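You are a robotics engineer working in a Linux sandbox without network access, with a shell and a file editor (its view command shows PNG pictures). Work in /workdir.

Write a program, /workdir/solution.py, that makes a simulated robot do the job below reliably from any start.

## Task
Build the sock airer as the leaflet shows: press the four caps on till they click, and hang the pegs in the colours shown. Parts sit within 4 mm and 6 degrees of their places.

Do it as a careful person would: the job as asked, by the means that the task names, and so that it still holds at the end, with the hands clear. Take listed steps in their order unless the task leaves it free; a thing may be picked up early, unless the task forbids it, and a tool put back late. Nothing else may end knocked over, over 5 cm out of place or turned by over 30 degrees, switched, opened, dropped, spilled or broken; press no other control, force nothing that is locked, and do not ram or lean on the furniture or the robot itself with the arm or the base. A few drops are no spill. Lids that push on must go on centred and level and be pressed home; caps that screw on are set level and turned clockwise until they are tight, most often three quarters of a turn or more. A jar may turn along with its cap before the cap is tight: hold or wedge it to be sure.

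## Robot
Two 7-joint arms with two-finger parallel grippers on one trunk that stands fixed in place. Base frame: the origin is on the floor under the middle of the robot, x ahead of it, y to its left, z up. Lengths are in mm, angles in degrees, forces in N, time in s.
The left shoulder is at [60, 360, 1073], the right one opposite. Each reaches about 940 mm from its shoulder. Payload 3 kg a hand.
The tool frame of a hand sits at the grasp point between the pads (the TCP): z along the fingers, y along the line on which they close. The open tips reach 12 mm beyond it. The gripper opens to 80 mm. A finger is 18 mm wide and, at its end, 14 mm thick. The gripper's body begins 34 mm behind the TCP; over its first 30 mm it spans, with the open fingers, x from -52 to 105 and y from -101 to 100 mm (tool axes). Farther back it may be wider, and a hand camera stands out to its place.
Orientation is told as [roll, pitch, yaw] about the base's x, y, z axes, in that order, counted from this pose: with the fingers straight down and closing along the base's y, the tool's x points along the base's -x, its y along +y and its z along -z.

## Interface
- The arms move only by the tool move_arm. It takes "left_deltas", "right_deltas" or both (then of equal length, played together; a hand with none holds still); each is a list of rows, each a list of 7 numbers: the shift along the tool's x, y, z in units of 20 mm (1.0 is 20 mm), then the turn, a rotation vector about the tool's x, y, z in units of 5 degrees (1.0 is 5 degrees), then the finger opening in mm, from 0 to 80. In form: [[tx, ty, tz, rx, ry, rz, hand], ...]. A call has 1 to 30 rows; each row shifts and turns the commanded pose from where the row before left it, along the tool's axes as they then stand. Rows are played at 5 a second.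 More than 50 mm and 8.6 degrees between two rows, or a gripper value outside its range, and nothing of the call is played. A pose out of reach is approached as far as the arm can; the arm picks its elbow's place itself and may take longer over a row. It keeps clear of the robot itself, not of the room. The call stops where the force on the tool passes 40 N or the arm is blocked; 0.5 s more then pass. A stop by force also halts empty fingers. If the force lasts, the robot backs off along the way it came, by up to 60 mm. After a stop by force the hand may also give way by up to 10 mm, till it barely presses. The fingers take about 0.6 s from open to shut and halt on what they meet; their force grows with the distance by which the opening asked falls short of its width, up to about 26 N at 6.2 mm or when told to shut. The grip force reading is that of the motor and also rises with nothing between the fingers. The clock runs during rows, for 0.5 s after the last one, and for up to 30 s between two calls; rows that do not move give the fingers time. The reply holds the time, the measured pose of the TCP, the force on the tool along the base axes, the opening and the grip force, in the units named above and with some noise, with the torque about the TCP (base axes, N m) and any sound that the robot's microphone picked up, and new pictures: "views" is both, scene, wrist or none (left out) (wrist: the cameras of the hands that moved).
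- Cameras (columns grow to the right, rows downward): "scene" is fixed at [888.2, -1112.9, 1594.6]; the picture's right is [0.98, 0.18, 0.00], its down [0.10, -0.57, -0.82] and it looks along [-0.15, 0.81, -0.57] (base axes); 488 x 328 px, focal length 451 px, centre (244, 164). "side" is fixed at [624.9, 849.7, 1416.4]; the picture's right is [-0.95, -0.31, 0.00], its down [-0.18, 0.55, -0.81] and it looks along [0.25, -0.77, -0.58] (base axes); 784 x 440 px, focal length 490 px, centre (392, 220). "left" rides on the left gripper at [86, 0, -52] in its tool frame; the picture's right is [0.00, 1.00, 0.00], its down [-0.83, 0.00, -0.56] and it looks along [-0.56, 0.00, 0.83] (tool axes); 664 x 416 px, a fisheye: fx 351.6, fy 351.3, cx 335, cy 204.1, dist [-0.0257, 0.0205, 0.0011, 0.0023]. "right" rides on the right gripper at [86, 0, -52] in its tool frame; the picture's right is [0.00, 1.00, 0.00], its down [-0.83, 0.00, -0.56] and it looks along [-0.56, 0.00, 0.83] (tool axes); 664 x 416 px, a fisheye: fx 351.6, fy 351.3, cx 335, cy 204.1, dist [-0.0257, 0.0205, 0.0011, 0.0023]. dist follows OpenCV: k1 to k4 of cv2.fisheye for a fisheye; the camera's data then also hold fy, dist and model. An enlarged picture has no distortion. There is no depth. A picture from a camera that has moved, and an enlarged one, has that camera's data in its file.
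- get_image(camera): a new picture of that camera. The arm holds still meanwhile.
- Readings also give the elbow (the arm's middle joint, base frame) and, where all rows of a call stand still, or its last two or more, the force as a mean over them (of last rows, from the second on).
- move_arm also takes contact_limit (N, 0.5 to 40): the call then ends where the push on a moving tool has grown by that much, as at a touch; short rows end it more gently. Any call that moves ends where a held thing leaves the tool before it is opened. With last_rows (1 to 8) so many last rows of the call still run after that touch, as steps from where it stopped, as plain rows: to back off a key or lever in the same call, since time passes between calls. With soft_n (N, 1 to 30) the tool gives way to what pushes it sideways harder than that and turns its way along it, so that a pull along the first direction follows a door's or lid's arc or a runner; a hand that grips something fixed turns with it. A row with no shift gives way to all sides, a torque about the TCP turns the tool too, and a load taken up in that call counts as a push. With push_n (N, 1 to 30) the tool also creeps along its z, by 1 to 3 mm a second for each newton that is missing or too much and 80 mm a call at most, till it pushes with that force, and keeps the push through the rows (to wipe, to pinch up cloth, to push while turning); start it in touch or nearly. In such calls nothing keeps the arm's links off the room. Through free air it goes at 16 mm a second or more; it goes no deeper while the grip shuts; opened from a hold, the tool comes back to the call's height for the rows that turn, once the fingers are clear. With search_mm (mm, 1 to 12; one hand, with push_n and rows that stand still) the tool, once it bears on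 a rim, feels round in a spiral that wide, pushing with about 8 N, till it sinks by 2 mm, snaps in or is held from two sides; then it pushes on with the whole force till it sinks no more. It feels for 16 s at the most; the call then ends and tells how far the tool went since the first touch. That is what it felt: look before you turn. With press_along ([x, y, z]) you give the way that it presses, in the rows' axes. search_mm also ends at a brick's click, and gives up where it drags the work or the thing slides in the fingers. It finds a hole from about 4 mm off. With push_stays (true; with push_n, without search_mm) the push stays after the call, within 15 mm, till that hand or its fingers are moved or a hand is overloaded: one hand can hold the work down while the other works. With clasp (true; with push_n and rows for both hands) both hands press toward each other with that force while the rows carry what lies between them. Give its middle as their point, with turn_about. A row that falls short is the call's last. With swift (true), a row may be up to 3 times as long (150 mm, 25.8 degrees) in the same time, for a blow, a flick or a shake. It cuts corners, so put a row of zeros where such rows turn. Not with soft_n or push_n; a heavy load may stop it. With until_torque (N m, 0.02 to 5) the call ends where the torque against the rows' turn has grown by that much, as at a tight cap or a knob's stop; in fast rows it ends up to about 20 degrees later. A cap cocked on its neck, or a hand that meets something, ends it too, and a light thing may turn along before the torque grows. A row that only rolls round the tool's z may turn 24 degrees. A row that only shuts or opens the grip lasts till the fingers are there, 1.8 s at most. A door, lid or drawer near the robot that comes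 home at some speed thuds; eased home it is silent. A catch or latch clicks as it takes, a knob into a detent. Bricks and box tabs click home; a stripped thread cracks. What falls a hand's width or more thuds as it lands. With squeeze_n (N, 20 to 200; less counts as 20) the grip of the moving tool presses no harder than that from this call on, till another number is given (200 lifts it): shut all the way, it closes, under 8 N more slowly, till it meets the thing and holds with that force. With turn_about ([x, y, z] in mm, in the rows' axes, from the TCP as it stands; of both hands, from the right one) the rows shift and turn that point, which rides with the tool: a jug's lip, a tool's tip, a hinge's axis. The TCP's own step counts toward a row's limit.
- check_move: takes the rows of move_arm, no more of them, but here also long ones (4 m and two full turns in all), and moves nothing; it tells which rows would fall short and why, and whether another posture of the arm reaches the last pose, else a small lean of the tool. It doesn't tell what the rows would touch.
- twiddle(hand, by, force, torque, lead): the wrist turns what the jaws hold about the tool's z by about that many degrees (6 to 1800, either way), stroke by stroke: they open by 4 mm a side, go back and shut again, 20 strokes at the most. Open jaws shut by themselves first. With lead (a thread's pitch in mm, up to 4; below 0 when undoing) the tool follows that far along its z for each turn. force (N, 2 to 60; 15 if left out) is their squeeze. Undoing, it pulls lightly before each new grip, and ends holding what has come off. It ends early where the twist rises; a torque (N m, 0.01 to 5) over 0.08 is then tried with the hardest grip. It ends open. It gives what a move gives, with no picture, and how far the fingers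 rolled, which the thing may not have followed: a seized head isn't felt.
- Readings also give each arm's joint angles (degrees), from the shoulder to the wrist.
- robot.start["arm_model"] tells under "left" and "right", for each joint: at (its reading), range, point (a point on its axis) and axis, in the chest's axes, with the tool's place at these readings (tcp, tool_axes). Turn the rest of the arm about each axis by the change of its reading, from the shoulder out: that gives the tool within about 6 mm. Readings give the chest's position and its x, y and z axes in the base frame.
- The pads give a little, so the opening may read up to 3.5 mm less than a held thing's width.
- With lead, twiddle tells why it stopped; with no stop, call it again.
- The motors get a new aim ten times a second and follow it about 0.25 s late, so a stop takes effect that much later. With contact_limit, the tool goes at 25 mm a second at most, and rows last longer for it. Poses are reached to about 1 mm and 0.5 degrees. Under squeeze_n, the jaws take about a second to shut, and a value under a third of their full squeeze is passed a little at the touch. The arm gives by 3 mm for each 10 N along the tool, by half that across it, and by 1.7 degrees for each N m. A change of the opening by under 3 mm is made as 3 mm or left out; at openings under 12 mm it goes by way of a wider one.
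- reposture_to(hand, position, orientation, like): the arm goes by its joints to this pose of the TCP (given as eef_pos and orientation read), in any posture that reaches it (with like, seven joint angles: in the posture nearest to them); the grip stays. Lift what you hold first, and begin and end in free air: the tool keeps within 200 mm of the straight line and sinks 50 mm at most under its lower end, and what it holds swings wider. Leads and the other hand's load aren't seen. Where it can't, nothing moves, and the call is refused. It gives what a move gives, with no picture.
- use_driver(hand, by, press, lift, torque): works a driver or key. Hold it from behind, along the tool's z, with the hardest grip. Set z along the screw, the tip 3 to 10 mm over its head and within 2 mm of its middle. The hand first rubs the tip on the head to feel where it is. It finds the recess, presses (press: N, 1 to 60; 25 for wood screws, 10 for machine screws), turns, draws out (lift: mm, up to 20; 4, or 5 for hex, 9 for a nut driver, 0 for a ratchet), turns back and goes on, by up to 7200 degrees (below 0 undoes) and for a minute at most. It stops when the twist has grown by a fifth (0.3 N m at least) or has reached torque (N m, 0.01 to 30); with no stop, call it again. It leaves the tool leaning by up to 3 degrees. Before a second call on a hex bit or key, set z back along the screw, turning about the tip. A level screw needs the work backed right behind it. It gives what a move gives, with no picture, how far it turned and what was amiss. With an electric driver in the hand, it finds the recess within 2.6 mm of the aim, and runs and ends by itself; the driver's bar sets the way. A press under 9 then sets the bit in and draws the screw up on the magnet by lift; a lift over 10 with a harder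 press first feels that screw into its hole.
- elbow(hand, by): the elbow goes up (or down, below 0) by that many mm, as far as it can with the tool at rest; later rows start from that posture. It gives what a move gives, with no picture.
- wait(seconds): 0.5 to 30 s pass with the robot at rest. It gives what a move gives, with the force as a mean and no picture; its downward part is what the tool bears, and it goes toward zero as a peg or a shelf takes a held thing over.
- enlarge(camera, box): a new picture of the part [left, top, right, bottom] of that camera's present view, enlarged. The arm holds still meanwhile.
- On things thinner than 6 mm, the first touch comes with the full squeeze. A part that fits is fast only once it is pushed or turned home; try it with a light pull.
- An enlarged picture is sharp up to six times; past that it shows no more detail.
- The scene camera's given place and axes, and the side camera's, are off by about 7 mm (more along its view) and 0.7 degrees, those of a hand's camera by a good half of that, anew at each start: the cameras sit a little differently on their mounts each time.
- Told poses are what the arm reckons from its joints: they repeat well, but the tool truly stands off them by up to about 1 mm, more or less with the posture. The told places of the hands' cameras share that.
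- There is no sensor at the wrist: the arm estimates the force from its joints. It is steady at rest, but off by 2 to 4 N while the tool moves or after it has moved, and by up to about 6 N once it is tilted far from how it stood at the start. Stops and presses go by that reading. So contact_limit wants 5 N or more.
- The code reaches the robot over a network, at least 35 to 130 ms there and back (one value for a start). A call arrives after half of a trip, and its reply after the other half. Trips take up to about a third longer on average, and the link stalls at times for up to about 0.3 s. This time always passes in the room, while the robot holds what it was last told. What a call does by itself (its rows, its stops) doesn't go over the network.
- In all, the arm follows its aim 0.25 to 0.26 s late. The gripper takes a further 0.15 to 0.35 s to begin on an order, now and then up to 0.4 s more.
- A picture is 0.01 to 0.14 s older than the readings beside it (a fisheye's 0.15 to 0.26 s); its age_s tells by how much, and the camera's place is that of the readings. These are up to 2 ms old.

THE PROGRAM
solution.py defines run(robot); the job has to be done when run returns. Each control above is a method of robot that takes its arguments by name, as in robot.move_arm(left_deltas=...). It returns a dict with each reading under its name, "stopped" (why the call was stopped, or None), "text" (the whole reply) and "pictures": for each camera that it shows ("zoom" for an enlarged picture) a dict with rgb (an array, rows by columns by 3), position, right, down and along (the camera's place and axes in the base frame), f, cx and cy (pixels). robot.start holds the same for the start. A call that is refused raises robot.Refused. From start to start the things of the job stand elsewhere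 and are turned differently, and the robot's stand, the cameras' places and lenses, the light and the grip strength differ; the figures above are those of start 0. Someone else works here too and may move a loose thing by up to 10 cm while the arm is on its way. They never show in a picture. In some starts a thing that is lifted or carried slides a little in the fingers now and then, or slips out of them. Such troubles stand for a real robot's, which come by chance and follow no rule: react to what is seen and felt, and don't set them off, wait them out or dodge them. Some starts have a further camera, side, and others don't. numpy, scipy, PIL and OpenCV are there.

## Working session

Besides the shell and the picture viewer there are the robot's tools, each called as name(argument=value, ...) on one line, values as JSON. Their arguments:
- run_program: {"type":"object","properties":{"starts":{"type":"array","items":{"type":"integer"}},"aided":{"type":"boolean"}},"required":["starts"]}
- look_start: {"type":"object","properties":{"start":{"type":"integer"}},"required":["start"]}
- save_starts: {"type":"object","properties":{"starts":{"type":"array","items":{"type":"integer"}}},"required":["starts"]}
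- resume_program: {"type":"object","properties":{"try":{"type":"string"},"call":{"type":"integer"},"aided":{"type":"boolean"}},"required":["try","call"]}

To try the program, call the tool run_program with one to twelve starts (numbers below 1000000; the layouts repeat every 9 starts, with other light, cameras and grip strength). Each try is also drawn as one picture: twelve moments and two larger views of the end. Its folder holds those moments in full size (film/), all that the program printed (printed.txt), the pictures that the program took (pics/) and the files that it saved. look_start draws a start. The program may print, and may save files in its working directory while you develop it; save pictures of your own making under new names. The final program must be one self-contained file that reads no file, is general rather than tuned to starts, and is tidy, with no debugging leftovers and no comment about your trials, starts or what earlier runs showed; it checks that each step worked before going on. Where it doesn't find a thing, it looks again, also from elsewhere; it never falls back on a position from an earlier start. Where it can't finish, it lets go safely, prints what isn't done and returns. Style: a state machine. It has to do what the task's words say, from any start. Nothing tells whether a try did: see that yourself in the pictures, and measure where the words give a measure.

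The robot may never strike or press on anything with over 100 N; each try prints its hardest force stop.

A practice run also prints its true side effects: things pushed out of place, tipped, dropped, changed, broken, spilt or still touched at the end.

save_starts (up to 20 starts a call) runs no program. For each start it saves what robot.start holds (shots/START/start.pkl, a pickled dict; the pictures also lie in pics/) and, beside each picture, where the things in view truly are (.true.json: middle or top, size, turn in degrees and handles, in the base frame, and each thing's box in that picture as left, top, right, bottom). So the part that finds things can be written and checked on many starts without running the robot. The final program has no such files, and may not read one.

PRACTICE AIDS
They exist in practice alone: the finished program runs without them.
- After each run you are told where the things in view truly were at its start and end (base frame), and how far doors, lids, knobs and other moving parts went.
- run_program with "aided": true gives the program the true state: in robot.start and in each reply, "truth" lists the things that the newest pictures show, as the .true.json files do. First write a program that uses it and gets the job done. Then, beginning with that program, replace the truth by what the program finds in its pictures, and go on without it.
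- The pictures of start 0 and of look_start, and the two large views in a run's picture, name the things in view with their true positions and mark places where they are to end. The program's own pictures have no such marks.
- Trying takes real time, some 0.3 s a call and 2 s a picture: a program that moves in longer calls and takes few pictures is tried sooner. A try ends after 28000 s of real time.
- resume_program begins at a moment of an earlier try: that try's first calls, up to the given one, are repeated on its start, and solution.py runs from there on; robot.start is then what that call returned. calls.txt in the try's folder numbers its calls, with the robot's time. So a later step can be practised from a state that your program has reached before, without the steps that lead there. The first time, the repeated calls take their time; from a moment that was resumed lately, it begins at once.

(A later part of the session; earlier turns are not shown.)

```bash
cd /workdir; cat src/c_shapes.py src/d_vision.py
```

```text
# --------------------------------------------------------------------------
# The parts of the kit
# --------------------------------------------------------------------------

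TABLE = 740.0
TRAY_HALF = np.array([95.8, 151.0])
TRAY_FLOOR, TRAY_RIM, SOCKET_TOP = 6.0, 16.6, 35.8
SOCKET_X, SOCKET_Y, SOCKET_HALF, MOUTH_HALF = 73.0, 128.0, 11.4, 8.3
LEG_SHOULDER, LEG_LENGTH = 174.0, 212.0
SLAT = 12.0           # thickness of rails and bars
PEG_HOLES = (75.0, 25.0, -25.0, -75.0)
PEG_NECK, PEG_LENGTH, PEG_IN_BLOCK = 68.0, 84.0, 4.0
CAP_HEIGHT = 19.5
BLOCK_HEIGHT, BLOCK_MARGIN = 32.0, 28.0
LEAFLET_HEIGHT = 270.0
ROWS = {"far": SOCKET_X, "near": -SOCKET_X}
SIDES = {"right": -SOCKET_Y, "left": SOCKET_Y}

# Colours as log(R/G) and log(B/G) less those of the table, and how far they may stray.
COLOURS = {
    "table": (0.0, 0.0, 0.10), "teal": (-1.05, 0.21, 0.62), "white": (-0.20, 0.20, 0.15),
    "grey": (-0.27, 0.28, 0.17), "wood": (0.03, -0.15, 0.11), "red": (0.90, 0.10, 0.42),
    "yellow": (0.03, -1.05, 0.55), "purple": (0.17, 0.85, 0.36), "blue": (-0.58, 0.73, 0.36)}
PEG_COLOURS = ("red", "yellow", "purple", "blue")


def ring(radius, z, centre=(0, 0), count=32):
    angles = np.linspace(0, 2 * np.pi, count, endpoint=False)
    return np.c_[centre[0] + radius * np.cos(angles), centre[1] + radius * np.sin(angles), np.full(count, z)]


def lathe(*profile):
    return np.vstack([ring(radius, z) for radius, z in profile])


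def rounded(half_x, half_y, radius, z):
    """The corners of a rectangle with rounded corners, counter-clockwise."""
    arcs = []
    for quarter, (sx, sy) in enumerate(((1, 1), (-1, 1), (-1, -1), (1, -1))):
        angles = np.radians(90 * quarter + np.linspace(0, 90, 5))
        arcs.append(np.c_[sx * (half_x - radius) + radius * np.cos(angles),
                          sy * (half_y - radius) + radius * np.sin(angles), np.full(5, z)])
    return np.vstack(arcs)


def along_loop(corners, spacing):
    """Evenly spaced points on a closed line, and its tangents there."""
    loop = np.vstack([corners, corners[:1]])
    steps = np.diff(loop, axis=0)
    run = np.r_[0, np.cumsum(np.linalg.norm(steps, axis=1))]
    at = np.arange(spacing / 2, run[-1], spacing)
    index = np.searchsorted(run, at) - 1
    return loop[index] + unit(steps[index]) * (at - run[index])[:, None], unit(steps[index])


def face_edges(loops):
    """Edge points of a flat face, as rows of point, way out of the face, and face normal."""
    rows = []
    for corners, spacing, is_hole, normal in loops:
        points, tangents = along_loop(corners, spacing)
        out = np.cross(tangents, UP) * (-1 if is_hole else 1)
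        rows.append(np.c_[points, out, np.tile(normal, (len(points), 1))])
    return np.vstack(rows)


@dataclass
class Shape:
    """What a part looks like and how much room it takes, in its own frame."""
    solids: list                 # convex pieces, for the outline
    boxes: list                  # for clearances and lines of sight
    creases: np.ndarray = field(default_factory=lambda: np.zeros((0, 9)))
    axis: int = 2                # the long axis, or the axis of a round part
    width: float = 0.0           # across the fingers

    def __post_init__(self):
        self.corners = np.vstack(self.solids or [self.creases[:, :3]])
        self.centre = (self.corners.min(0) + self.corners.max(0)) / 2
        skins = [place(pose, grid(*[np.linspace(-h, h, max(2, int(h / 7) + 1)) for h in half]))
                 for pose, half in self.boxes]
        self.skin = np.vstack(skins or [self.corners])
        self.length = np.ptp(self.corners[:, self.axis])
        self.core = self.centre + np.outer(np.linspace(-0.45, 0.45, 19), self.length * np.eye(3)[self.axis])


def tiles(corners, along_x, along_y):
    """Cuts a slab into pieces, which stay convex in a fisheye's picture."""
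    xs, ys = (np.linspace(corners[:, k].min(), corners[:, k].max(), n + 1) for k, n in enumerate((along_x, along_y)))
    return [np.unique(np.clip(corners, (xs[i], ys[j], -1e3), (xs[i + 1], ys[j + 1], 1e3)), axis=0)
            for i in range(along_x) for j in range(along_y)]


def slat_shape(half_length, half_width, holes):
    loops = []
    for side in (1, -1):
        z = side * SLAT / 2
        loops.append((rounded(half_length, half_width, 6, z), 4.0, False, side * UP))
        loops += [(ring(radius, z, (x, 0)), 1.3, True, side * UP) for x, radius in holes]
    body = np.vstack([rounded(half_length, half_width, 6, z) for z in (-SLAT / 2, SLAT / 2)])
    bulk = box((-half_length, half_length), (-half_width, half_width), (-SLAT / 2, SLAT / 2))
    return Shape(tiles(body, 5, 1), [bulk], face_edges(loops), axis=0, width=2 * half_width)


def socket_edges():
    """The edges round a socket's top, and those at the foot of the chamfer in its mouth."""
    rows = []
    for out in map(direction, (0, 90, 180, 270)):
        across = np.linspace(-0.9, 0.9, 14)[:, None] * np.cross(UP, out)
        rows.append(np.c_[SOCKET_HALF * (out + across) + SOCKET_TOP * UP, np.tile((*-UP, *out), (14, 1))])
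        rows.append(np.c_[MOUTH_HALF * (out + across) + (SOCKET_TOP - 1.7) * UP,
                          np.tile((*-out, *unit(UP - out)), (14, 1))])
    return np.vstack(rows)


def base_shape():
    hx, hy = TRAY_HALF
    levels = ((3.5, 0.0), (2.6, 2.0), (0.0, TRAY_RIM - 1.2), (1.0, TRAY_RIM))
    tray = np.vstack([rounded(hx - inset, hy - inset, 11 - inset, z) for inset, z in levels])
    solids, creases = tiles(tray, 3, 5), []
    boxes = [box((-hx, hx), (-hy, hy), (0, TRAY_FLOOR))]
    for side in (1, -1):
        boxes.append(box((side * (hx - 3), side * hx), (-hy, hy), (0, TRAY_RIM)))
        boxes.append(box((-hx, hx), (side * (hy - 3), side * hy), (0, TRAY_RIM)))
    for x, y in grid((SOCKET_X, -SOCKET_X), (SOCKET_Y, -SOCKET_Y)):
        xs, ys = (x - SOCKET_HALF, x + SOCKET_HALF), (y - SOCKET_HALF, y + SOCKET_HALF)
        solids.append(grid(xs, ys, (TRAY_FLOOR, SOCKET_TOP)))
        boxes.append(box(xs, ys, (0, SOCKET_TOP)))
        creases.append(socket_edges() + np.r_[x, y, np.zeros(7)])
    return Shape(solids, boxes, np.vstack(creases), axis=1)


def leg_shape():
    def square(half, *heights):
        return grid((-half, half), (-half, half), heights)
    solids = [np.vstack([square(6, 0), square(8, 3, 60)]), square(8, 60, 120), square(8, 120, LEG_SHOULDER),
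              lathe((5, LEG_SHOULDER), (5, LEG_LENGTH - 6), (1.9, LEG_LENGTH))]
    boxes = [box((-8, 8), (-8, 8), (0, LEG_SHOULDER)), box((-5, 5), (-5, 5), (LEG_SHOULDER, LEG_LENGTH))]
    return Shape(solids, boxes, width=16.0)


def peg_shape(sunk=0.0):
    tip = ((5.9, sunk),) if sunk else ((3.2, 0), (5, 4), (5.9, 9))
    solids = [lathe(*tip, (5.9, PEG_NECK)),
              lathe((8.8, PEG_NECK), (10, PEG_NECK + 2), (10, PEG_LENGTH - 4.6), (7, PEG_LENGTH))]
    boxes = [box((-5.5, 5.5), (-5.5, 5.5), (0, PEG_NECK)), box((-9.5, 9.5), (-9.5, 9.5), (PEG_NECK, PEG_LENGTH))]
    return Shape(solids, boxes, width=20.0)


def cap_shape():
    solid = lathe((9.9, 0), (9.9, CAP_HEIGHT - 4.2), (8.6, CAP_HEIGHT - 1.7), (6.7, CAP_HEIGHT))
    bore = face_edges([(ring(6, 0), 1.3, True, -UP)])
    return Shape([solid], [box((-9.5, 9.5), (-9.5, 9.5), (0, CAP_HEIGHT))], bore, width=20.0)


def finger_shape(opening):
    """The edges of the black pads and grey fingers; the way out leads to the darker side."""
    edges = (((9, 9.45, -4.7), (9, 9.45, 8.3), -Y), ((9, 14.25, -4.7), (9, 14.25, 8.3), Y),
             ((9, 2.5, 9.3), (9, 8.4, 9.3), -UP), ((9, 10.4, 9.3), (9, 13.2, 9.3), UP),
             ((-9, 3, -5.6), (-9, 7.5, -5.6), UP), ((9, 16.7, -7.55), (9, 24.7, -20.05), (0, 0.84, 0.54)))
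    rows = []
    for start, end, out in edges:
        points = np.linspace(start, end, int(np.linalg.norm(np.subtract(end, start)) / 0.7))
        rows.append(np.c_[points + opening / 2 * Y, np.tile((*out, *X), (len(points), 1))])
    rows = np.vstack(rows)
    return Shape([], [], np.vstack([rows, rows * np.tile((1, -1, 1), 3)]))


SHAPES = {
    "base": base_shape(), "leg": leg_shape(), "peg": peg_shape(), "cap": cap_shape(),
    "rail": slat_shape(86, 11, [(SOCKET_X, 5.7), (-SOCKET_X, 5.7)]),
    "bar": slat_shape(141, 13, [(SOCKET_Y, 5.5), (-SOCKET_Y, 5.5)] + [(x, 6.4) for x in PEG_HOLES])}
PEG_ABOVE_BLOCK = peg_shape(BLOCK_HEIGHT - PEG_IN_BLOCK)
KIT_COLOURS = {"base": "teal", "leg": "white", "rail": "grey", "bar": "wood", "cap": "teal"}


# How a part can rest on a level surface: its pose above that surface.
ON_ITS_SIDE = turn(Y, -90)
RESTING = {
    "base": [np.eye(4)], "rail": [pose_of(SLAT / 2 * UP)], "bar": [pose_of(SLAT / 2 * UP)],
    "leg": [pose_of((LEG_LENGTH / 2, 0, 8), ON_ITS_SIDE)],
    "cap": [np.eye(4), pose_of((CAP_HEIGHT / 2, 0, 10), ON_ITS_SIDE), pose_of(CAP_HEIGHT * UP, turn(Y, 180))],
    "peg": [pose_of(PEG_IN_BLOCK * UP), pose_of((PEG_LENGTH / 2, 0, 5.5), turn(Y, -86.3))]}
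# No grasp turns a cap from its top right onto its side, so it is let go at a tilt and tips over.
TIPPING_CAP = pose_of((8, 0, 16.5), turn(Y, -120))
LAID_DOWN = {**RESTING, "cap": RESTING["cap"][:2] + [TIPPING_CAP], "peg": RESTING["peg"][1:]}


@dataclass(eq=False)
class Part:
    kind: str
    colour: str
    pose: np.ndarray
    askew: bool = False      # it has fallen on something, and is not level on the table

    @property
    def shape(self):
        return SHAPES[self.kind]

    @property
    def centre(self):
        return place(self.pose, self.shape.centre)

    @property
    def boxes(self):
        return placed_boxes(self.pose, self.shape.boxes)

    @property
    def skin(self):
        return place(self.pose, self.shape.skin)

    @property
    def upright(self):
        return self.pose[2, 2] > 0.9

# --------------------------------------------------------------------------
# Pictures, and fitting shapes to their edges
# --------------------------------------------------------------------------

def tones(rgb):
    """log(R/G), log(B/G) and log brightness: shade changes only the last."""
    logs = np.log(np.maximum(rgb, 0) + 2)
    return np.stack([logs[..., 0] - logs[..., 1], logs[..., 2] - logs[..., 1], logs[..., 1]], -1)


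def likeness(tone, colour):
    """Near 1 where the tone (less the table's) has that colour, near 0 elsewhere."""
    red, blue, spread = COLOURS[colour]
    off = np.hypot(tone[..., 0] - red, tone[..., 1] - blue) / spread
    return 1 / (1 + off ** 4)


class Lens:
    """Maps points to pixels for a camera at a pose (x right, y down, z ahead)."""

    def __init__(self, picture, pose):
        self.pose, self.eye = pose, pose[:3, 3]
        self.size = np.array(picture["rgb"].shape[1::-1])
        self.focus = np.array([picture["f"], picture.get("fy", picture["f"])])
        self.centre = np.array([picture["cx"], picture["cy"]]) - 0.5
        self.bend = picture["dist"] if picture.get("model") == "fisheye" else None

    def depth(self, points):
        return (points - self.eye) @ self.pose[:3, 2]

    def pixels(self, points):
        local = (np.asarray(points, float) - self.eye) @ self.pose[:3, :3]
        if self.bend is None:
            return self.centre + self.focus * local[..., :2] / np.maximum(local[..., 2:], 1.0)
        side = np.linalg.norm(local[..., :2], axis=-1, keepdims=True) + 1e-9
        angle = np.minimum(np.arctan2(side, local[..., 2:]), 1.5)
        angle = angle * (1 + sum(k * angle ** (2 * i + 2) for i, k in enumerate(self.bend)))
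        return self.centre + self.focus * local[..., :2] * angle / side

    def rays(self, pixels):
        flat = (np.asarray(pixels, float) - self.centre) / self.focus
        if self.bend is not None:
            bent = np.linalg.norm(flat, axis=-1, keepdims=True) + 1e-9
            angle = bent
            for _ in range(6):
                angle = bent / (1 + sum(k * angle ** (2 * i + 2) for i, k in enumerate(self.bend)))
            flat = flat * np.tan(angle) / bent
        return unit(np.concatenate([flat, np.ones_like(flat[..., :1])], -1) @ self.pose[:3, :3].T)

    def on_level(self, pixels, z):
        rays = self.rays(pixels)
        return self.eye + rays * (z - self.eye[2]) / np.minimum(rays[..., 2:], -1e-6)

    def frames(self, pixels, margin=0.0):
        return np.all((pixels >= margin) & (pixels <= self.size - 1 - margin), axis=-1)


class View(Lens):
    """A picture with its camera, the table's tone in it, and the hand that is in the way."""

    def __init__(self, picture, pose, table_tone, hand=()):
        super().__init__(picture, pose)
        self.rgb = picture["rgb"].astype(np.float32)
        self.table_tone, self.hand = table_tone, list(hand)

    def sample(self, pixels, image=None):
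        pixels = np.asarray(pixels, np.float32)
        rows = pixels.reshape(len(pixels), -1, 2)
        image = self.rgb if image is None else image
        values = cv2.remap(image, rows[..., 0], rows[..., 1], cv2.INTER_LINEAR, borderMode=cv2.BORDER_REPLICATE)
        return values.reshape(pixels.shape[:-1] + image.shape[2:])

    def tone_image(self, blur=1.0):
        return tones(cv2.GaussianBlur(self.rgb, (0, 0), blur)) - self.table_tone.astype(np.float32)


@dataclass
class Fit:
    pose: np.ndarray
    support: float = 0.0     # the share of the visible edge points that lie on an edge
    seen: int = 0            # how many edge points were visible
    ends: float = 0.0        # the support among the points that fix the part along the frame's x

    def good(self, support=0.55, seen=25):
        return self.support >= support and self.seen >= seen


def outline(view, shape, pose, spacing=4.0):
    """Points of the shape on its outline in this view, and the outward ways in the picture."""
    hulls, points, normals = [], [np.zeros((0, 3))], [np.zeros((0, 2))]
    for solid in shape.solids:
        world = place(pose, solid)
        if view.depth(world).min() < 8:
            continue
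        pixels = view.pixels(world)
        order = cv2.convexHull(pixels.astype(np.float32), returnPoints=False)[:, 0]
        if len(order) < 3:
            continue
        loop = np.r_[order, order[:1]]
        steps = np.diff(pixels[loop], axis=0)
        lengths = np.linalg.norm(steps, axis=1) + 1e-9
        run = np.r_[0, np.cumsum(lengths)]
        at = np.arange(spacing / 2, run[-1], max(spacing, run[-1] / 250))
        index = np.searchsorted(run, at) - 1
        share = ((at - run[index]) / lengths[index])[:, None]
        points.append(solid[loop[index]] * (1 - share) + solid[loop[index + 1]] * share)
        out = unit(steps)[:, ::-1] * (1, -1)
        out *= np.sign(np.sum(out * (pixels[order] - pixels[order].mean(0)), axis=1, keepdims=True))
        normals.append(out[index])
        hulls.append((out, np.sum(out * pixels[order], axis=1)))
    points, normals = np.vstack(points), np.vstack(normals)
    beyond = view.pixels(place(pose, points)) + 1.5 * normals
    free = np.ones(len(points), bool)
    for out, limits in hulls:
        free &= np.any(beyond @ out.T > limits, axis=1)
    return points[free], normals[free]


def edge_points(view, shape, pose, blockers):
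    """The shape's visible edge points, their outward ways, and which of them are creases."""
    points, normals = outline(view, shape, pose)
    creases = shape.creases
    at = place(pose, creases[:, :3])
    facing = np.sum(unit(view.eye - at) * (creases[:, 6:] @ pose[:3, :3].T), axis=1) > 0.2
    creases, at = creases[facing], at[facing]
    tangents = np.cross(creases[:, 3:6], creases[:, 6:]) @ pose[:3, :3].T
    across = unit(view.pixels(at + 0.1 * tangents) - view.pixels(at))[:, ::-1] * (1, -1)
    outward = view.pixels(at + 0.1 * creases[:, 3:6] @ pose[:3, :3].T) - view.pixels(at)
    across *= np.sign(np.sum(across * outward, axis=1, keepdims=True))
    is_crease = np.r_[np.zeros(len(points), bool), np.ones(len(creases), bool)]
    points, normals = np.vstack([points, creases[:, :3]]), np.vstack([normals, across])
    world = place(pose, points)
    visible = view.frames(view.pixels(world), 6) & (view.depth(world) > 8)
    visible[visible] = ~blockers.hide(view.eye, world[visible], 1.0)
    return points[visible], normals[visible], is_crease[visible]


def edge_candidates(view, pixels, normals, is_crease, colour, reach):
    """Along each normal: the places of edges, and how well each suits the part's edge."""
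    steps = np.arange(-reach - 6, reach + 7)
    line = pixels[:, None] + steps[:, None] * normals[:, None]
    tangents = (normals[:, ::-1] * (1, -1))[:, None]
    profile = np.mean([view.sample(line + s * tangents) for s in (-2.4, -1.2, 0, 1.2, 2.4)], axis=0)
    smooth = cv2.GaussianBlur(profile, (7, 1), 1.0)
    slope = np.linalg.norm(np.gradient(smooth, axis=1), axis=2)
    means = tones(cv2.blur(profile, (3, 1))) - view.table_tone
    inside, outside = np.roll(means, 3, axis=1), np.roll(means, -3, axis=1)
    darker = np.clip((inside[..., 2] - outside[..., 2]) / 0.3, 0, 1)
    contrast = np.clip(np.linalg.norm(inside - outside, axis=2) / 0.25, 0, 1)
    if colour is None:
        suits = darker
    else:
        own, other = likeness(inside, colour), likeness(outside, colour)
        change = np.clip(own - other, 0, 1)
        suits = np.where(is_crease[:, None], own * np.maximum(darker, 0.6 * change),
                         np.maximum(change * contrast, 0.3 * own * contrast))
    left, right = np.roll(slope, 1, axis=1), np.roll(slope, -1, axis=1)
    peak = (slope >= left) & (slope > right) & (np.abs(steps) <= reach) & view.frames(line, 3)
    strongest = cv2.dilate(slope, np.ones((1, 9), np.uint8))
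    suits = suits * peak * (slope / (strongest + 1e-6)) ** 2 * slope / (slope + 0.02 * smooth.mean(2) + 0.3)
    return steps + 0.5 * (left - right) / np.minimum(left - 2 * slope + right, -1e-6) * peak, suits


def fit_shape(sights, colour, pose, slack, reach=5.0, frame=np.eye(3), pivot=None, blockers=()):
    """Moves a part from its guessed pose till its edges lie on those of the pictures.

    sights are pairs of a view and a shape; slack says how far the part may shift along
    and turn about the axes of frame; reach is how far an edge is sought.
    """
    pivot = place(pose, sights[0][1].centre) if pivot is None else pivot
    slack = np.asarray(slack, float)

    def moved(change):
        axes = Rotation.from_rotvec(frame @ np.radians(change[3:] * slack[3:])).as_matrix()
        return pose_of(pivot + frame @ (change[:3] * slack[:3]) - axes @ pivot, axes) @ pose

    change, result = np.zeros(6), Fit(pose)
    for span in np.geomspace(reach, 0.7, 7):
        now, rows = moved(change), []
        nudged = [moved(change + 1e-3 * e) for e in np.eye(6)]
        for view, shape in sights:
            points, normals, is_crease = edge_points(view, shape, now, Boxes(view.hand + list(blockers)))
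            if not len(points):
                continue
            pixels = view.pixels(place(now, points))
            scale = view.focus[0] / view.depth(place(now, points))
            window = np.maximum(span * scale, 2.5)
            places, suits = edge_candidates(view, pixels, normals, is_crease, colour, int(min(window.max(), 90)))
            best = np.argmax(suits * np.exp(-(places / window[:, None]) ** 2), axis=1)
            pick = np.arange(len(points)), best
            slopes = [np.sum((view.pixels(place(p, points)) - pixels) * normals, axis=1) * 1e3 for p in nudged]
            unit_error = np.maximum(0.25 * span * scale, 0.6)
            rows.append(np.c_[np.c_[np.array(slopes).T, places[pick]] / unit_error[:, None], suits[pick]])
        if sum(len(r) for r in rows) < 8:
            return Fit(pose)
        rows = np.vstack(rows)
        slopes, offsets, suits = rows[:, :6], rows[:, 6], rows[:, 7]
        step = np.zeros(6)
        for width in (4.0, 2.0, 1.5, 1.0, 1.0):
            weights = suits / (1 + ((offsets - slopes @ step) / width) ** 2) ** 2
            step = np.linalg.solve((slopes.T * weights) @ slopes + np.eye(6), (slopes.T * weights) @ offsets - change)
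        change = change + step
        hits = (np.abs(offsets - slopes @ step) < 2.2) & (suits > 0.08)
        result = Fit(moved(change), hits.mean(), len(hits), np.average(hits, weights=slopes[:, 0] ** 4 + 1e-9))
    return result


def coverage(view, shape, pose, colour, blockers=()):
    """How much more of the part's colour lies just within its outline than just beyond it."""
    points, normals, is_crease = edge_points(view, shape, pose, Boxes(view.hand + list(blockers)))
    world, normals = place(pose, points[~is_crease]), normals[~is_crease]
    if len(world) < 5:
        return 0.0
    pixels, step = view.pixels(world), normals * (view.focus[0] / view.depth(world))[:, None]
    inside, outside = (likeness(tones(np.mean([view.sample(pixels + mm * step) for mm in band], axis=0))
                                - view.table_tone, colour) for band in ((-3, -4, -5), (3, 4, 5)))
    return float(np.mean(np.maximum(inside - outside, 0)))
```

```bash
cd /workdir; cat src/e_arm.py
```

```text
# --------------------------------------------------------------------------
# Driving an arm
# --------------------------------------------------------------------------

ROW_SHIFT, ROW_TURN, MOST_ROWS = 42.0, 8.0, 30
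IN_HAND = (4, 0.4, 4, 0.7, 6, 0.7)      # the freedom of a held part, in the tool's axes
SLIDES = sorted(grid((0, -6, 6), (0, 6), (0, -8, 8, -18, 18)), key=np.linalg.norm)


def between(start, end, share):
    change = Rotation.from_matrix(start[:3, :3].T @ end[:3, :3]).as_rotvec()
    return pose_of(start[:3, 3] + share * (end[:3, 3] - start[:3, 3]),
                   start[:3, :3] @ Rotation.from_rotvec(share * change).as_matrix())


def paced(path, step):
    """Cuts a path into rows of at most that step, which start and end gently."""
    spans = [max(shift / step, angle / ROW_TURN, 1e-6) for shift, angle in map(apart, path, path[1:])]
    run = np.r_[0, np.cumsum(spans)]
    speeds = np.ones(max(1, int(np.ceil(run[-1]))))
    if step > 15:
        speeds = np.r_[0.5, speeds[1:], 0.6, 0.25]
    poses = []
    for at in np.cumsum(speeds) / speeds.sum() * run[-1]:
        k = min(np.searchsorted(run, at), len(spans)) - 1
        poses.append(between(path[k], path[k + 1], (at - run[k]) / spans[k]))
    return poses


def picture_pose(picture):
    axes = np.c_[picture["right"], picture["down"], picture["along"]]
    return pose_of(picture["position"], Rotation.from_matrix(axes).as_matrix())


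class Arm:
    """One arm with its hand and the camera on it."""

    def __init__(self, robot, name):
        self.robot, self.name, self.side = robot, name, 1 if name == "left" else -1
        chest = pose_of(robot.start["chest position"], np.array(robot.start["chest axes"]).T)
        self.kinematics = Kinematics(robot.start["arm_model"][name], chest, -self.side)
        self.clicked = False
        self.read(robot.start)
        self.asked = self.opening
        picture = robot.start["pictures"].get(name) or self.snap()
        self.mount = inverse(self.pose) @ picture_pose(picture)         # the camera, as told
        self.mount_error, self.calibrated = np.eye(4), False
        self.table_tone = np.zeros(3)
        self.load, self.hold, self.span = None, None, 0.0               # a held part, its place and width in the hand

    @property
    def parking(self):
        return pose_of((430, self.side * 480, 1080), hand_axes(0))

    @property
    def parked(self):
        return apart(self.pose, self.parking)[0] < 30

    def read(self, reply):
        name = self.name
        axes = Rotation.from_euler("xyz", reply[name + "_orientation"], degrees=True).as_matrix()
        self.pose = pose_of(reply[name + "_eef_pos"], axes @ FINGERS_DOWN)
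        self.joints = np.array(reply[name + "_joint angles"], float)
        self.opening = reply[name + "_grip_width"]
        self.clicked |= any(sound in str(reply.get("heard")) for sound in ("click", "snap"))
        return reply

    def follow(self, path, step=ROW_SHIFT, rest=0, opening=None, **options):
        """Plays a path from the present pose, then sets the fingers and rests; gives the last reply."""
        poses = [self.pose] + paced([self.pose] + list(path), step)
        rows = []
        for before, after in zip(poses, poses[1:]):
            change = inverse(before) @ after
            turning = Rotation.from_matrix(change[:3, :3]).as_rotvec(degrees=True)
            rows.append([*change[:3, 3] / 20, *turning / 5, self.still_row()[6]])
        self.asked = self.asked if opening is None else opening
        return self.play(rows + [self.still_row()] * rest, **options)

    def still_row(self):
        return [0.0] * 6 + [float(np.clip(self.asked, 0, 80))]

    def play(self, rows, **options):
        for chunk in np.array_split(np.array(rows), -(-len(rows) // MOST_ROWS)):
            reply = self.read(self.robot.move_arm(**{self.name + "_deltas": chunk.tolist()}, **options))
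            if reply["stopped"]:
                break
        if self.load:
            self.load.pose = self.pose @ self.hold
        return reply

    def go(self, *path, step=ROW_SHIFT, rest=0, opening=None):
        """A move through free air, which has to arrive."""
        stopped = self.follow(path, step, rest, opening)["stopped"]
        self.check_load()
        shift, angle = apart(self.pose, path[-1])
        if stopped or shift > 20 or angle > 5:
            raise Trouble(f"the {self.name} arm did not arrive: {stopped or 'out of reach'}")

    def settle(self, pose, tolerance=0.5):
        for _ in range(3):
            shift, angle = apart(self.pose, pose)
            if shift < tolerance and angle < tolerance:
                break
            self.go(pose, step=10)

    def feel(self, pose, limit=8.0, step=5.0):
        """Moves slowly till there or till something pushes back; gives the reply."""
        reply = self.follow([pose], step, contact_limit=limit)
        self.check_load()
        return reply

    def press(self, limits):
        """Presses straight down, harder each time, till something clicks."""
        for limit in limits:
            if not self.clicked:
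                self.feel(raised(self.pose, -40), limit, step=1.5)

    def grip(self, opening, rest=1):
        self.asked = opening
        return self.play([self.still_row()] * rest)

    def holds(self, width):
        return width - 4.5 < self.opening < width + 1.5

    def still_holds(self):
        return self.opening > 0.4 * self.span

    def check_load(self):
        if self.load and not self.still_holds():
            raise Trouble(f"the {self.load.kind} has slipped from the {self.name} hand")

    def snap(self):
        return self.robot.get_image(camera=self.name)["pictures"][self.name]

    def view_of(self, picture):
        told = pose_of(place(self.pose, self.mount[:3, 3]), picture_pose(picture)[:3, :3])
        camera = self.pose @ self.mount_error @ inverse(self.pose) @ told
        return View(picture, camera, self.table_tone, placed_boxes(self.pose, hand_boxes(self.opening)))

    def look(self):
        view = self.view_of(self.snap())
        self.check_load()
        return view

    def enlarge(self, corners):
        reply = self.robot.enlarge(camera=self.name, box=[int(v) for v in corners])
        return self.view_of(reply["pictures"]["zoom"])

    def calibrate(self):
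        """Finds how the camera really sits, from pictures of the fingers at two openings."""
        sights = []
        for opening in (30, 80):
            self.grip(opening, rest=3)
            sights.append((View(self.snap(), self.mount, np.zeros(3)), finger_shape(self.opening)))
        frame, eye = self.mount[:3, :3], self.mount[:3, 3]
        fits = [fit_shape(sights, None, pose_of(frame @ guess), (2.5, 2.5, 4, 0.25, 0.25, 0.25), 3, frame, eye)
                for guess in grid((0, -3, 3), (0, -3, 3), (0, -5, 5))]
        best = max(fits, key=lambda fit: fit.support)
        self.calibrated = best.good(0.6)
        if self.calibrated:
            self.mount_error = inverse(best.pose)

    def find_load(self, view, blockers):
        """Sees how the held part really sits between the fingers; small slides are the likelier."""
        load, found = self.load, []
        for dx, dz, swing in SLIDES:
            guess = self.pose @ pose_of((dx, 0, dz), turn(Y, swing)) @ self.hold
            fit = fit_shape([(view, load.shape)], load.colour, guess, IN_HAND, 4, self.pose[:3, :3], self.pose[:3, 3],
                            blockers)
            shift, angle = apart(fit.pose @ inverse(self.hold), self.pose)
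            found.append((fit.support * fit.good(0) - min(0.03 * shift + 0.015 * angle, 0.2), fit))
            if found[-1][0] > 0.8:
                break
        _, best = max(found, key=lambda item: item[0])
        if not best.good(0.45):
            raise Trouble(f"the {load.kind} sits badly in the {self.name} hand")
        load.pose, self.hold = best.pose, inverse(self.pose) @ best.pose
```

```bash
cd /workdir; cat src/f_finding.py src/g_scene.py
```

```text
# --------------------------------------------------------------------------
# Finding the parts on the table
# --------------------------------------------------------------------------

CELL = 2.5
MAP_CORNER = np.array([470.0, -720.0])
MAP_SIZE = (264, 576)
MAP_CELLS = MAP_CORNER + CELL * np.moveaxis(np.indices(MAP_SIZE), 0, -1)
FLAT = (10, 10, 0.01, 0.01, 0.01, 6)       # the freedom of a part that lies on the table
FREE = (10, 10, 10, 8, 8, 8)
ACROSS = (5, 5, 1.5, 2, 2, 4)              # in a camera's axes
UPRIGHT = (10, 10, 0.01, 0.01, 0.01, 0.01)


def cells_of(points):
    """The map's row and column under each point."""
    cells = np.rint((np.asarray(points)[..., :2] - MAP_CORNER) / CELL).astype(int)
    return tuple(np.moveaxis(np.clip(cells, 0, np.subtract(MAP_SIZE, 1)), -1, 0))


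class Sight:
    """A view's tones, and how far it sees before the hand or a known thing is in the way."""

    def __init__(self, view, blockers):
        self.view, self.tone = view, view.tone_image(0.7)
        self.pixels = np.dstack(np.meshgrid(*[np.arange(1, n, 3) for n in view.size]))
        self.rays = view.rays(self.pixels)
        self.range = self.range_to(view.hand + list(blockers))

    def range_to(self, boxes):
        hits = Boxes(boxes).first_hit(self.view.eye, self.rays.reshape(-1, 3), 1.5)
        return hits.reshape(self.rays.shape[:2]).astype(np.float32)

    def at(self, image, pixels):
        """The nearest values in an image of any scale."""
        columns, rows = np.moveaxis(np.clip((pixels + 0.5) / self.view.size, 0, 0.9999), -1, 0)
        return image[(rows * image.shape[0]).astype(int), (columns * image.shape[1]).astype(int)]

    def sees(self, points, pixels):
        in_front = np.linalg.norm(points - self.view.eye, axis=-1) < self.at(self.range, pixels) + 2
        return in_front & self.view.frames(pixels, 1)

    def weight(self, points, pixels):
        """How much this view's word counts at these points."""
        offsets = self.view.eye - points
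        return self.sees(points, pixels) * (400 * np.maximum(offsets[..., 2], 0) / np.sum(offsets ** 2, axis=-1)) ** 3


class TableMap:
    """The table as seen from straight above, put together from several views."""

    def __init__(self, views, blockers=()):
        self.views, self.blockers = views, list(blockers)
        self.sights = [Sight(view, blockers) for view in views]
        self.levels = {}
        self.seen = self.weight() > 1e-3
        self.bare = opened(self.seen & (self.colour("table", TABLE) > 0.3), 9)
        if not self.bare.any():
            raise Trouble("the table is not in view")
        _, labels = cv2.connectedComponents(opened(self.bare | ~self.seen, 5))
        self.bare &= labels == np.bincount(labels[self.bare > 0]).argmax()
        self.table = cv2.fillConvexPoly(np.zeros(MAP_SIZE, np.uint8), cv2.convexHull(cv2.findNonZero(self.bare)), 1)

    def level(self, z):
        """For each view, the tones on this level and how much they count."""
        if z not in self.levels:
            points = np.dstack([MAP_CELLS, np.full(MAP_SIZE, z)])
            self.levels[z] = []
            for sight in self.sights:
                pixels = sight.view.pixels(points)
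                tone, weight = sight.view.sample(pixels, sight.tone), sight.weight(points, pixels)
                self.levels[z].append((tone, weight.astype(np.float32)))
        return self.levels[z]

    def weight(self, z=TABLE):
        return sum(weight for _, weight in self.level(z))

    def colour(self, name, z):
        return sum(likeness(tone, name) * weight for tone, weight in self.level(z)) / (self.weight(z) + 1e-9)

    def guesses(self, kind, colour, resting, count):
        """The poses at which the part's footprint best covers its colour."""
        corners = place(resting, SHAPES[kind].corners)
        standing = kind == "peg" and resting[2, 2] > 0.9
        level = TABLE + (corners[:, 2].max() - 8 if standing else min(corners[:, 2].max() * 0.6, 10))
        picture = self.colour(colour, round(level)).astype(np.float32)
        reach = int(np.linalg.norm(corners[:, :2], axis=1).max() / CELL) + 7
        is_round = kind in ("cap", "peg") and abs(resting[2, 2]) > 0.9
        yaws = [0] if is_round else np.arange(-90, 90, min(30, 180 / round(reach / 1.4)))
        scores = []
        for yaw in yaws:
            hull = cv2.convexHull(np.rint(16 * (corners @ turn(UP, yaw).T / CELL + reach)[:, 1::-1]).astype(np.int32))
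            inside = cv2.fillConvexPoly(np.zeros((2 * reach + 1,) * 2, np.uint8), hull, 1, shift=4)
            away, depth = (cv2.distanceTransform(mask, cv2.DIST_L2, 3) for mask in (1 - inside, inside))
            core, fringe = depth > 1.2, (away > 1.5) & (away < 4.5)
            scores.append(cv2.filter2D(picture, -1, core / core.sum() - fringe / fringe.sum(), borderType=0))
        best, which = np.max(scores, axis=0) * self.table, np.argmax(scores, axis=0)
        peaks = np.argwhere((best == cv2.dilate(best, np.ones((9, 9), np.uint8))) & (best > 0.2))
        peaks = sorted(map(tuple, peaks), key=lambda cell: -best[cell])[:count]
        ends = (0,) if is_round or kind in ("base", "rail", "bar") else (0, 180)
        return [flat_pose(*MAP_CELLS[cell], TABLE, yaws[which[cell]] + end) @ resting for cell in peaks for end in ends]

    def sight_weights(self, part):
        """How well each view shows the part."""
        return np.array([sight.weight(part.skin, sight.view.pixels(part.skin)).mean() for sight in self.sights])

    def examine(self, part, reach=7.0):
        """Fits the part in the views that show it well, and marks how sure it is, from 0 to 1."""
        weights = np.sqrt(self.sight_weights(part))
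        chosen = [k for k in np.argsort(-weights)[:2] if weights[k] >= 0.4 * weights.max()]
        fits = [refit(part, self.views[k], reach, self.blockers) for k in chosen]
        marks = [(fit.support + coverage(self.views[k], visible_shape(part), fit.pose, part.colour, self.blockers)) / 2
                 for k, fit in zip(chosen, fits)]
        weights = weights[chosen] * [fit.seen for fit in fits] + 1e-9
        part.pose = fits[int(np.argmax(marks * weights))].pose
        return np.average(marks, weights=weights)

    def find(self, kind, colour, count, resting):
        """Parts of this kind with their marks; false ones may be among them."""
        parts = [Part(kind, colour, guess) for guess in self.guesses(kind, colour, resting, count + 4)]
        return [(part, self.examine(part)) for part in parts]

    def cloud(self, colour, known):
        """The points in space that have this colour in every view that shows them, known parts aside."""
        cells, heights = MAP_CELLS[::2, ::2][self.table[::2, ::2] > 0], TABLE + np.arange(4, 240, 6)
        points = np.c_[np.repeat(cells, len(heights), axis=0), np.tile(heights, len(cells))]
        votes = np.zeros(len(points), int)
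        inner = cv2.erode(self.table, np.ones((9, 9), np.uint8), borderValue=0)
        for sight in self.sights:
            pixels = sight.view.pixels(points)
            alike = cv2.dilate(opened(likeness(sight.tone, colour) > 0.3, 3), np.ones((3, 3), np.uint8))
            on_table = sight.view.on_level(sight.pixels, TABLE)
            telling = inner[cells_of(on_table)] & (sight.range_to(known) > 2e3)
            seen = sight.sees(points, pixels)
            keep = (sight.at(alike, pixels) > 0) | ~seen
            points, votes = points[keep], (votes + (seen & sight.at(telling, pixels)))[keep]
        return points[votes >= 2]

    def free_guesses(self, kind, points):
        """Poses of a part along the line that runs through most of these points."""
        shape, chance = SHAPES[kind], np.random.default_rng(0)
        points = chance.permutation(points)[:1500]
        starts, ends = chance.choice(points, (2, 600))
        ways, offsets = unit(ends - starts), points - ((starts + ends) / 2)[:, None]
        along = np.einsum("kna,ka->kn", offsets, ways)
        within = (np.sum(offsets ** 2, axis=2) - along ** 2 < (shape.width / 2 + 3) ** 2) & (np.abs(along) < shape.length / 2)
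        inliers = points[within[np.argmax(within.sum(1) * np.any(ways, axis=1))]]
        if len(inliers) < 5:
            return []
        centre = inliers.mean(0)
        way = np.linalg.svd(inliers - centre, full_matrices=False)[2][0]
        along = (points - centre) @ way
        along = along[np.sum((points - centre) ** 2, axis=1) - along ** 2 < (shape.width / 2 + 3) ** 2]
        low, high = np.percentile(along[np.abs(along) < shape.length], (1, 99))
        middles = {round(at / 8) * 8 for at in (low + shape.length / 2, (low + high) / 2, high - shape.length / 2)}
        lying = RESTING[kind][kind in ("cap", "peg")][:3, :3]
        level = turn(UP, heading(way)) @ turn(Y, angle_between(way, UP) - 90)
        spins = ([turn(X, roll) for roll in (0, -35, 35, 90)] if kind in ("rail", "bar") else
                 [turn(UP, end) @ turn(X, roll) for end in (0, 180) for roll in ((0, 45) if kind == "leg" else (0,))])
        return [pose_of(centre + middle * way, level @ spin @ lying) @ pose_of(-shape.centre)
                for middle in middles for spin in spins]

    def examine_in_space(self, part, slack):
        """Fits the part in its best views at once, which tells its height too, and marks it."""
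        weights = self.sight_weights(part)
        views = [self.views[k] for k in np.argsort(-weights)[:4] if weights[k] > 0.05 * weights.max()]
        if len(views) < 2:
            return 0.0
        shape = part.shape if part.askew else visible_shape(part)
        part.pose = fit_shape([(view, shape) for view in views], part.colour, part.pose, slack, 10,
                              blockers=self.blockers).pose
        fits = [fit_shape([(view, shape)], part.colour, part.pose, (0.5, 0.5, 0.5, 0.2, 0.2, 0.2), 1.5,
                          blockers=self.blockers) for view in views]
        marks = [fit.support + coverage(view, shape, part.pose, part.colour, self.blockers) for view, fit in zip(views, fits)]
        return np.average(marks, weights=[fit.seen + 1e-9 for fit in fits]) / 2

    def ground(self):
        """How far each cell is from the table's edge or the leaflet, and boxes round the leaflet."""
        light = sum(tone[..., 2] * weight for tone, weight in self.level(TABLE)) > 0
        _, labels = cv2.connectedComponents(opened(self.table & self.seen & ~self.bare, 17))
        walls = []
        for label in np.flatnonzero(np.bincount(labels[light], minlength=1)[1:] * CELL ** 2 > 12000) + 1:
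            cells = MAP_CELLS[labels == label]
            for y in np.arange(cells[:, 1].min(), cells[:, 1].max(), 50):
                xs = cells[np.abs(cells[:, 1] - y - 25) <= 25, 0]
                walls.append(box((xs.min(), xs.max() + 100), (y, y + 50), (TABLE, TABLE + LEAFLET_HEIGHT)))
        to_walls = Boxes(walls).distance(np.dstack([MAP_CELLS, np.full(MAP_SIZE, TABLE + 50)]))
        return np.clip(to_walls, 0, CELL * cv2.distanceTransform(self.table, cv2.DIST_L2, 5)), walls


def opened(mask, size):
    return cv2.morphologyEx(mask.astype(np.uint8), cv2.MORPH_OPEN, np.ones((size, size), np.uint8))


def commonest_tone(view):
    """The tone that most of the table has in this view."""
    points = grid(np.arange(600, 960, 8), np.arange(-550, 550, 8), (TABLE,))
    pixels = view.pixels(points)
    found = tones(view.sample(pixels[view.frames(pixels) & ~Boxes(view.hand).hide(view.eye, points, 2)]))
    tone = np.median(found, axis=0)
    for _ in range(3):
        tone = np.median(found[np.linalg.norm(found[:, :2] - tone[:2], axis=1) < 0.15], axis=0)
    return tone


def visible_shape(part):
    return PEG_ABOVE_BLOCK if part.kind == "peg" and part.upright and not part.askew else part.shape


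def refit(part, view, reach, blockers=()):
    """Fits a part that rests on the table or stands in the peg block."""
    if part.askew:
        return fit_shape([(view, part.shape)], part.colour, part.pose, ACROSS, reach, view.pose[:3, :3], blockers=blockers)
    slack = UPRIGHT if part.kind in ("cap", "peg") and abs(part.pose[2, 2]) > 0.9 else FLAT
    lengthwise = turn(UP, heading(part.pose[:3, part.shape.axis]))
    return fit_shape([(view, visible_shape(part))], part.colour, part.pose, slack, reach, lengthwise, blockers=blockers)


def refit_cap(cap, view, blockers):
    """Fits a cap that may stand, lie or be upside down; from afar these look alike."""
    foot = cap.centre - CAP_HEIGHT / 2 * UP
    poses = [flat_pose(*foot, yaw) @ resting for resting, yaws in zip(RESTING["cap"], ([0], range(0, 360, 30), [0]))
             for yaw in yaws]
    as_known = refit(cap, view, 7, blockers)
    best = max((refit(Part("cap", cap.colour, pose), view, 5, blockers) for pose in poses),
               key=lambda fit: fit.seen * (fit.support - 0.6))
    gain = best.seen * (best.support - 0.6) - as_known.seen * (as_known.support - 0.6)
    return best if gain > 4 and best.good(0.7) else as_known


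def overlap(a, b):
    """The larger share of either part that lies in the other."""
    return max(np.mean(Boxes(p.boxes).distance(place(q.pose, q.shape.core)) < 2.5) for p, q in ((a, b), (b, a)))


def block_round(pegs):
    """The peg block, as a box round the pegs that stand in it."""
    centre, size, yaw = cv2.minAreaRect(np.array([peg.pose[:2, 3] for peg in pegs], np.float32))
    half = np.r_[np.array(size) / 2 + BLOCK_MARGIN, BLOCK_HEIGHT / 2]
    return [(flat_pose(*centre, TABLE + BLOCK_HEIGHT / 2, yaw), half)]


# --------------------------------------------------------------------------
# Reading the leaflet
# --------------------------------------------------------------------------

def plan_windows(view):
    """Windows round the teal patches on paper, the largest first: one is the plan from above."""
    tone = view.tone_image()
    paper = likeness(tone, "white") > 0.3
    _, _, stats, _ = cv2.connectedComponentsWithStats(opened(likeness(tone, "teal") > 0.5, 3))
    windows = []
    for left, top, width, height, area in sorted(stats[1:], key=lambda row: -row[4]):
        middle, half = np.array([left + width / 2, top + height / 2]), 0.85 * max(width, height) + 8
        low, high = np.maximum(middle - half, 0).astype(int), np.minimum(middle + half, view.size).astype(int)
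        if area > 80 and paper[low[1]:high[1], low[0]:high[0]].mean() > 0.3:
            windows.append((*low, *high))
    return windows[:3]


def read_plan(view):
    """Each bar's peg colours from left to right, if this view shows the plan; else None."""
    tone = view.tone_image(1.5)
    inked = opened(tone[..., 2] < np.percentile(tone[..., 2], 85) - 0.35, 7)
    _, labels = cv2.connectedComponents(inked)
    label = labels[view.size[1] // 2, view.size[0] // 2]
    if not label:
        return None
    pixels = np.argwhere(labels == label)[::5, ::-1].astype(np.float32)
    rays = view.rays(pixels)
    up_and_left = np.c_[np.arcsin(rays[:, 2]), np.arctan2(rays[:, 1], rays[:, 0])]
    signs = grid((1, -1), (1, -1))
    corners = pixels[np.argmax(up_and_left / up_and_left.std(0) @ signs.T, axis=0)]
    onto = cv2.getPerspectiveTransform((signs * (TRAY_HALF - 3)).astype(np.float32), corners)

    def colour_at(x, y):
        spots = cv2.perspectiveTransform(ring(4, 0, (x, y), 8)[None, :, :2], onto)[0]
        found = np.median(view.sample(spots, tone), axis=0)
        return max(COLOURS, key=lambda name: likeness(found, name))

    rows = {row: [colour_at(x, y) for y in PEG_HOLES] for row, x in ROWS.items()}
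    has_caps = all(colour_at(x, y) == "teal" for x, y in signs * (SOCKET_X, SOCKET_Y))
    return rows if has_caps and set(rows["far"] + rows["near"]) <= set(PEG_COLOURS) else None


# --------------------------------------------------------------------------
# What is known about the table, and the leaflet's steps
# --------------------------------------------------------------------------

SURE, SURER = 0.5, 0.62     # the least mark of a part that rests as usual, and of one that has fallen over


@dataclass(eq=False)
class Job:
    """One part to be fitted."""
    name: str
    kind: str
    colour: str
    seat: np.ndarray     # where the part belongs, in the base's frame
    on: tuple = ()       # the jobs whose parts carry this one
    part: Part = None    # the part, once it is on
    done: bool = False
    given_up: bool = False


def leaflet_jobs(peg_colours):
    """The leaflet's steps in order; peg_colours gives each bar's colours from left to right."""
    level = TRAY_FLOOR + LEG_SHOULDER
    legs = {(row, side): Job(f"{row} {side} leg", "leg", "white", pose_of((x, y, TRAY_FLOOR)))
            for side, y in SIDES.items() for row, x in ROWS.items()}
    rails = {side: Job(f"{side} rail", "rail", "grey", pose_of((0, y, level + SLAT / 2)),
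                       (legs["far", side], legs["near", side])) for side, y in SIDES.items()}
    bars = {row: Job(f"{row} bar", "bar", "wood", flat_pose(x, 0, level + 1.5 * SLAT, 90),
                     (rails["left"], rails["right"])) for row, x in ROWS.items()}
    caps = [Job(f"{row} {side} cap", "cap", "teal", pose_of((x, SIDES[side], level + 2 * SLAT)), (bars[row],))
            for row, x in ROWS.items() for side in ("left", "right")]
    pegs = [Job(f"{colour} peg {k + 1} of the {row} bar", "peg", colour,
                pose_of((x, y, level + 2 * SLAT - PEG_NECK)), (bars[row],))
            for row, x in ROWS.items() for k, (y, colour) in enumerate(zip(PEG_HOLES, peg_colours[row]))]
    return [*legs.values(), *rails.values(), *bars.values(), *caps, *pegs]


class Scene:
    def __init__(self):
        self.base = None
        self.loose, self.jobs = [], []
        self.block, self.backdrop = [], []
        self.clue = None                      # where a missing part seems to be
        self.ground = np.zeros(MAP_SIZE)      # how far each cell is from the table's edge or the leaflet

    @property
    def fitted(self):
        return [job.part for job in self.jobs if job.part]

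    @property
    def airer(self):
        return [self.base] + self.fitted if self.base else []

    def boxes(self, *without):
        """All that stands on the table."""
        parts = [part for part in self.airer + self.loose if part not in without]
        return self.block + self.backdrop + [item for part in parts for item in part.boxes]

    def parts_for(self, job):
        return [part for part in self.loose if (part.kind, part.colour) == (job.kind, job.colour)]

    def move_base(self, pose):
        change = pose @ inverse(self.base.pose)
        for part in self.airer:
            part.pose = change @ part.pose

    @contextmanager
    def airer_at(self, site):
        """Supposes for a moment that the airer stands there."""
        before = self.base.pose
        self.move_base(site)
        yield
        self.move_base(before)

    def goal(self, job, base=None):
        """Where the job's part has to go: as its supports stand, or on a base at that pose."""
        pose = (self.base.pose if base is None else base) @ job.seat
        if base is not None or not job.on or not all(support.part for support in job.on):
            return pose
        if len(job.on) == 1:
            bar = job.on[0].part.pose
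            level = flat_pose(*bar[:2, 3], self.goal(job.on[0])[2, 3], heading(bar[:3, 0]))
            return level @ inverse(job.on[0].seat) @ job.seat
        pins = np.array([self.pin(job, support.part) for support in job.on])
        return flat_pose(*pins.mean(0)[:2], pose[2, 3], heading(pins[0] - pins[1]))

    def pin(self, job, part):
        """Where the pin for a slat stands on this leg, or in this rail."""
        if part.kind == "leg":
            return place(part.pose, (LEG_LENGTH - 15) * UP)
        holes = place(part.pose, grid((SOCKET_X, -SOCKET_X), (0,), (SLAT / 2,)))
        return min(holes, key=lambda hole: np.linalg.norm(hole - place(self.base.pose, job.seat[:3, 3])))

    def find_base(self, views):
        table = TableMap(views, [item for part in self.fitted for item in part.boxes])
        found = table.find("base", "teal", 0, np.eye(4))
        if self.base:
            again = Part("base", "teal", self.base.pose)
            found.append((again, table.examine(again)))
        base, mark = max(found, key=lambda item: item[1], default=(None, 0))
        if mark < 0.4:
            raise Trouble("the base is not to be seen")
        yaw, before = heading(base.pose[:3, 0]), heading(self.base.pose[:3, 0]) if self.fitted else 0
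        base.pose = flat_pose(*base.pose[:3, 3], before + wrapped(yaw - before, 180))
        self.base = self.base or base
        self.move_base(base.pose)

    def take_stock(self, views):
        """Finds the base and the loose parts anew; gives the kinds of those that are missing."""
        self.find_base(views)
        table = TableMap(views, [item for part in self.airer for item in part.boxes])
        self.loose, self.clue = [], None
        for usual in (True, False):
            found = [item for (kind, colour), count in self.missing().items()
                     for resting in (RESTING[kind][:1] if usual else RESTING[kind][1:])
                     for item in table.find(kind, colour, count, resting)]
            self.accept([item for item in found if usual or Boxes(self.block).distance(item[0].centre) > 10],
                        SURE if usual else SURER)
            self.locate_block()
        self.backdrop = []
        self.ground, self.backdrop = TableMap(views, [(pose, half + 3) for pose, half in self.boxes()]).ground()
        self.loose = [part for part in self.loose if self.ground[cells_of(part.centre)] > 0]
        for kind, colour in self.missing().elements():
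            self.seek_fallen(table, kind, colour)
        return list(self.missing().elements())

    def missing(self):
        wanted = Counter((job.kind, job.colour) for job in self.jobs if not job.part)
        return wanted - Counter((part.kind, part.colour) for part in self.loose)

    def accept(self, found, least_mark):
        for part, mark in sorted(found, key=lambda item: -item[1]):
            if (mark > least_mark and self.missing()[part.kind, part.colour]
                    and all(overlap(part, other) < 0.3 for other in self.loose + self.airer)):
                self.loose.append(part)

    def seek_fallen(self, table, kind, colour):
        """Looks for a part that lies in the tray or on other things."""
        alike = [part for part in self.loose + self.airer if part.colour == colour or {part.colour, colour} == {"white", "grey"}]
        points = table.cloud(colour, self.backdrop + [(pose, half + 3) for part in alike for pose, half in part.boxes])
        if len(points) >= 5:
            parts = [Part(kind, colour, pose, askew=True) for pose in table.free_guesses(kind, points)]
            self.accept([(part, table.examine_in_space(part, FREE)) for part in parts], SURER)
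            self.clue = np.median(points, axis=0) if self.missing()[kind, colour] else self.loose[-1].centre

    def locate_block(self):
        pegs = [part for part in self.loose if part.kind == "peg" and part.upright]
        feet = np.array([peg.pose[:3, 3] for peg in pegs])
        if pegs and Boxes(self.block).distance(feet).max() > 0:
            self.block = block_round(pegs)
```

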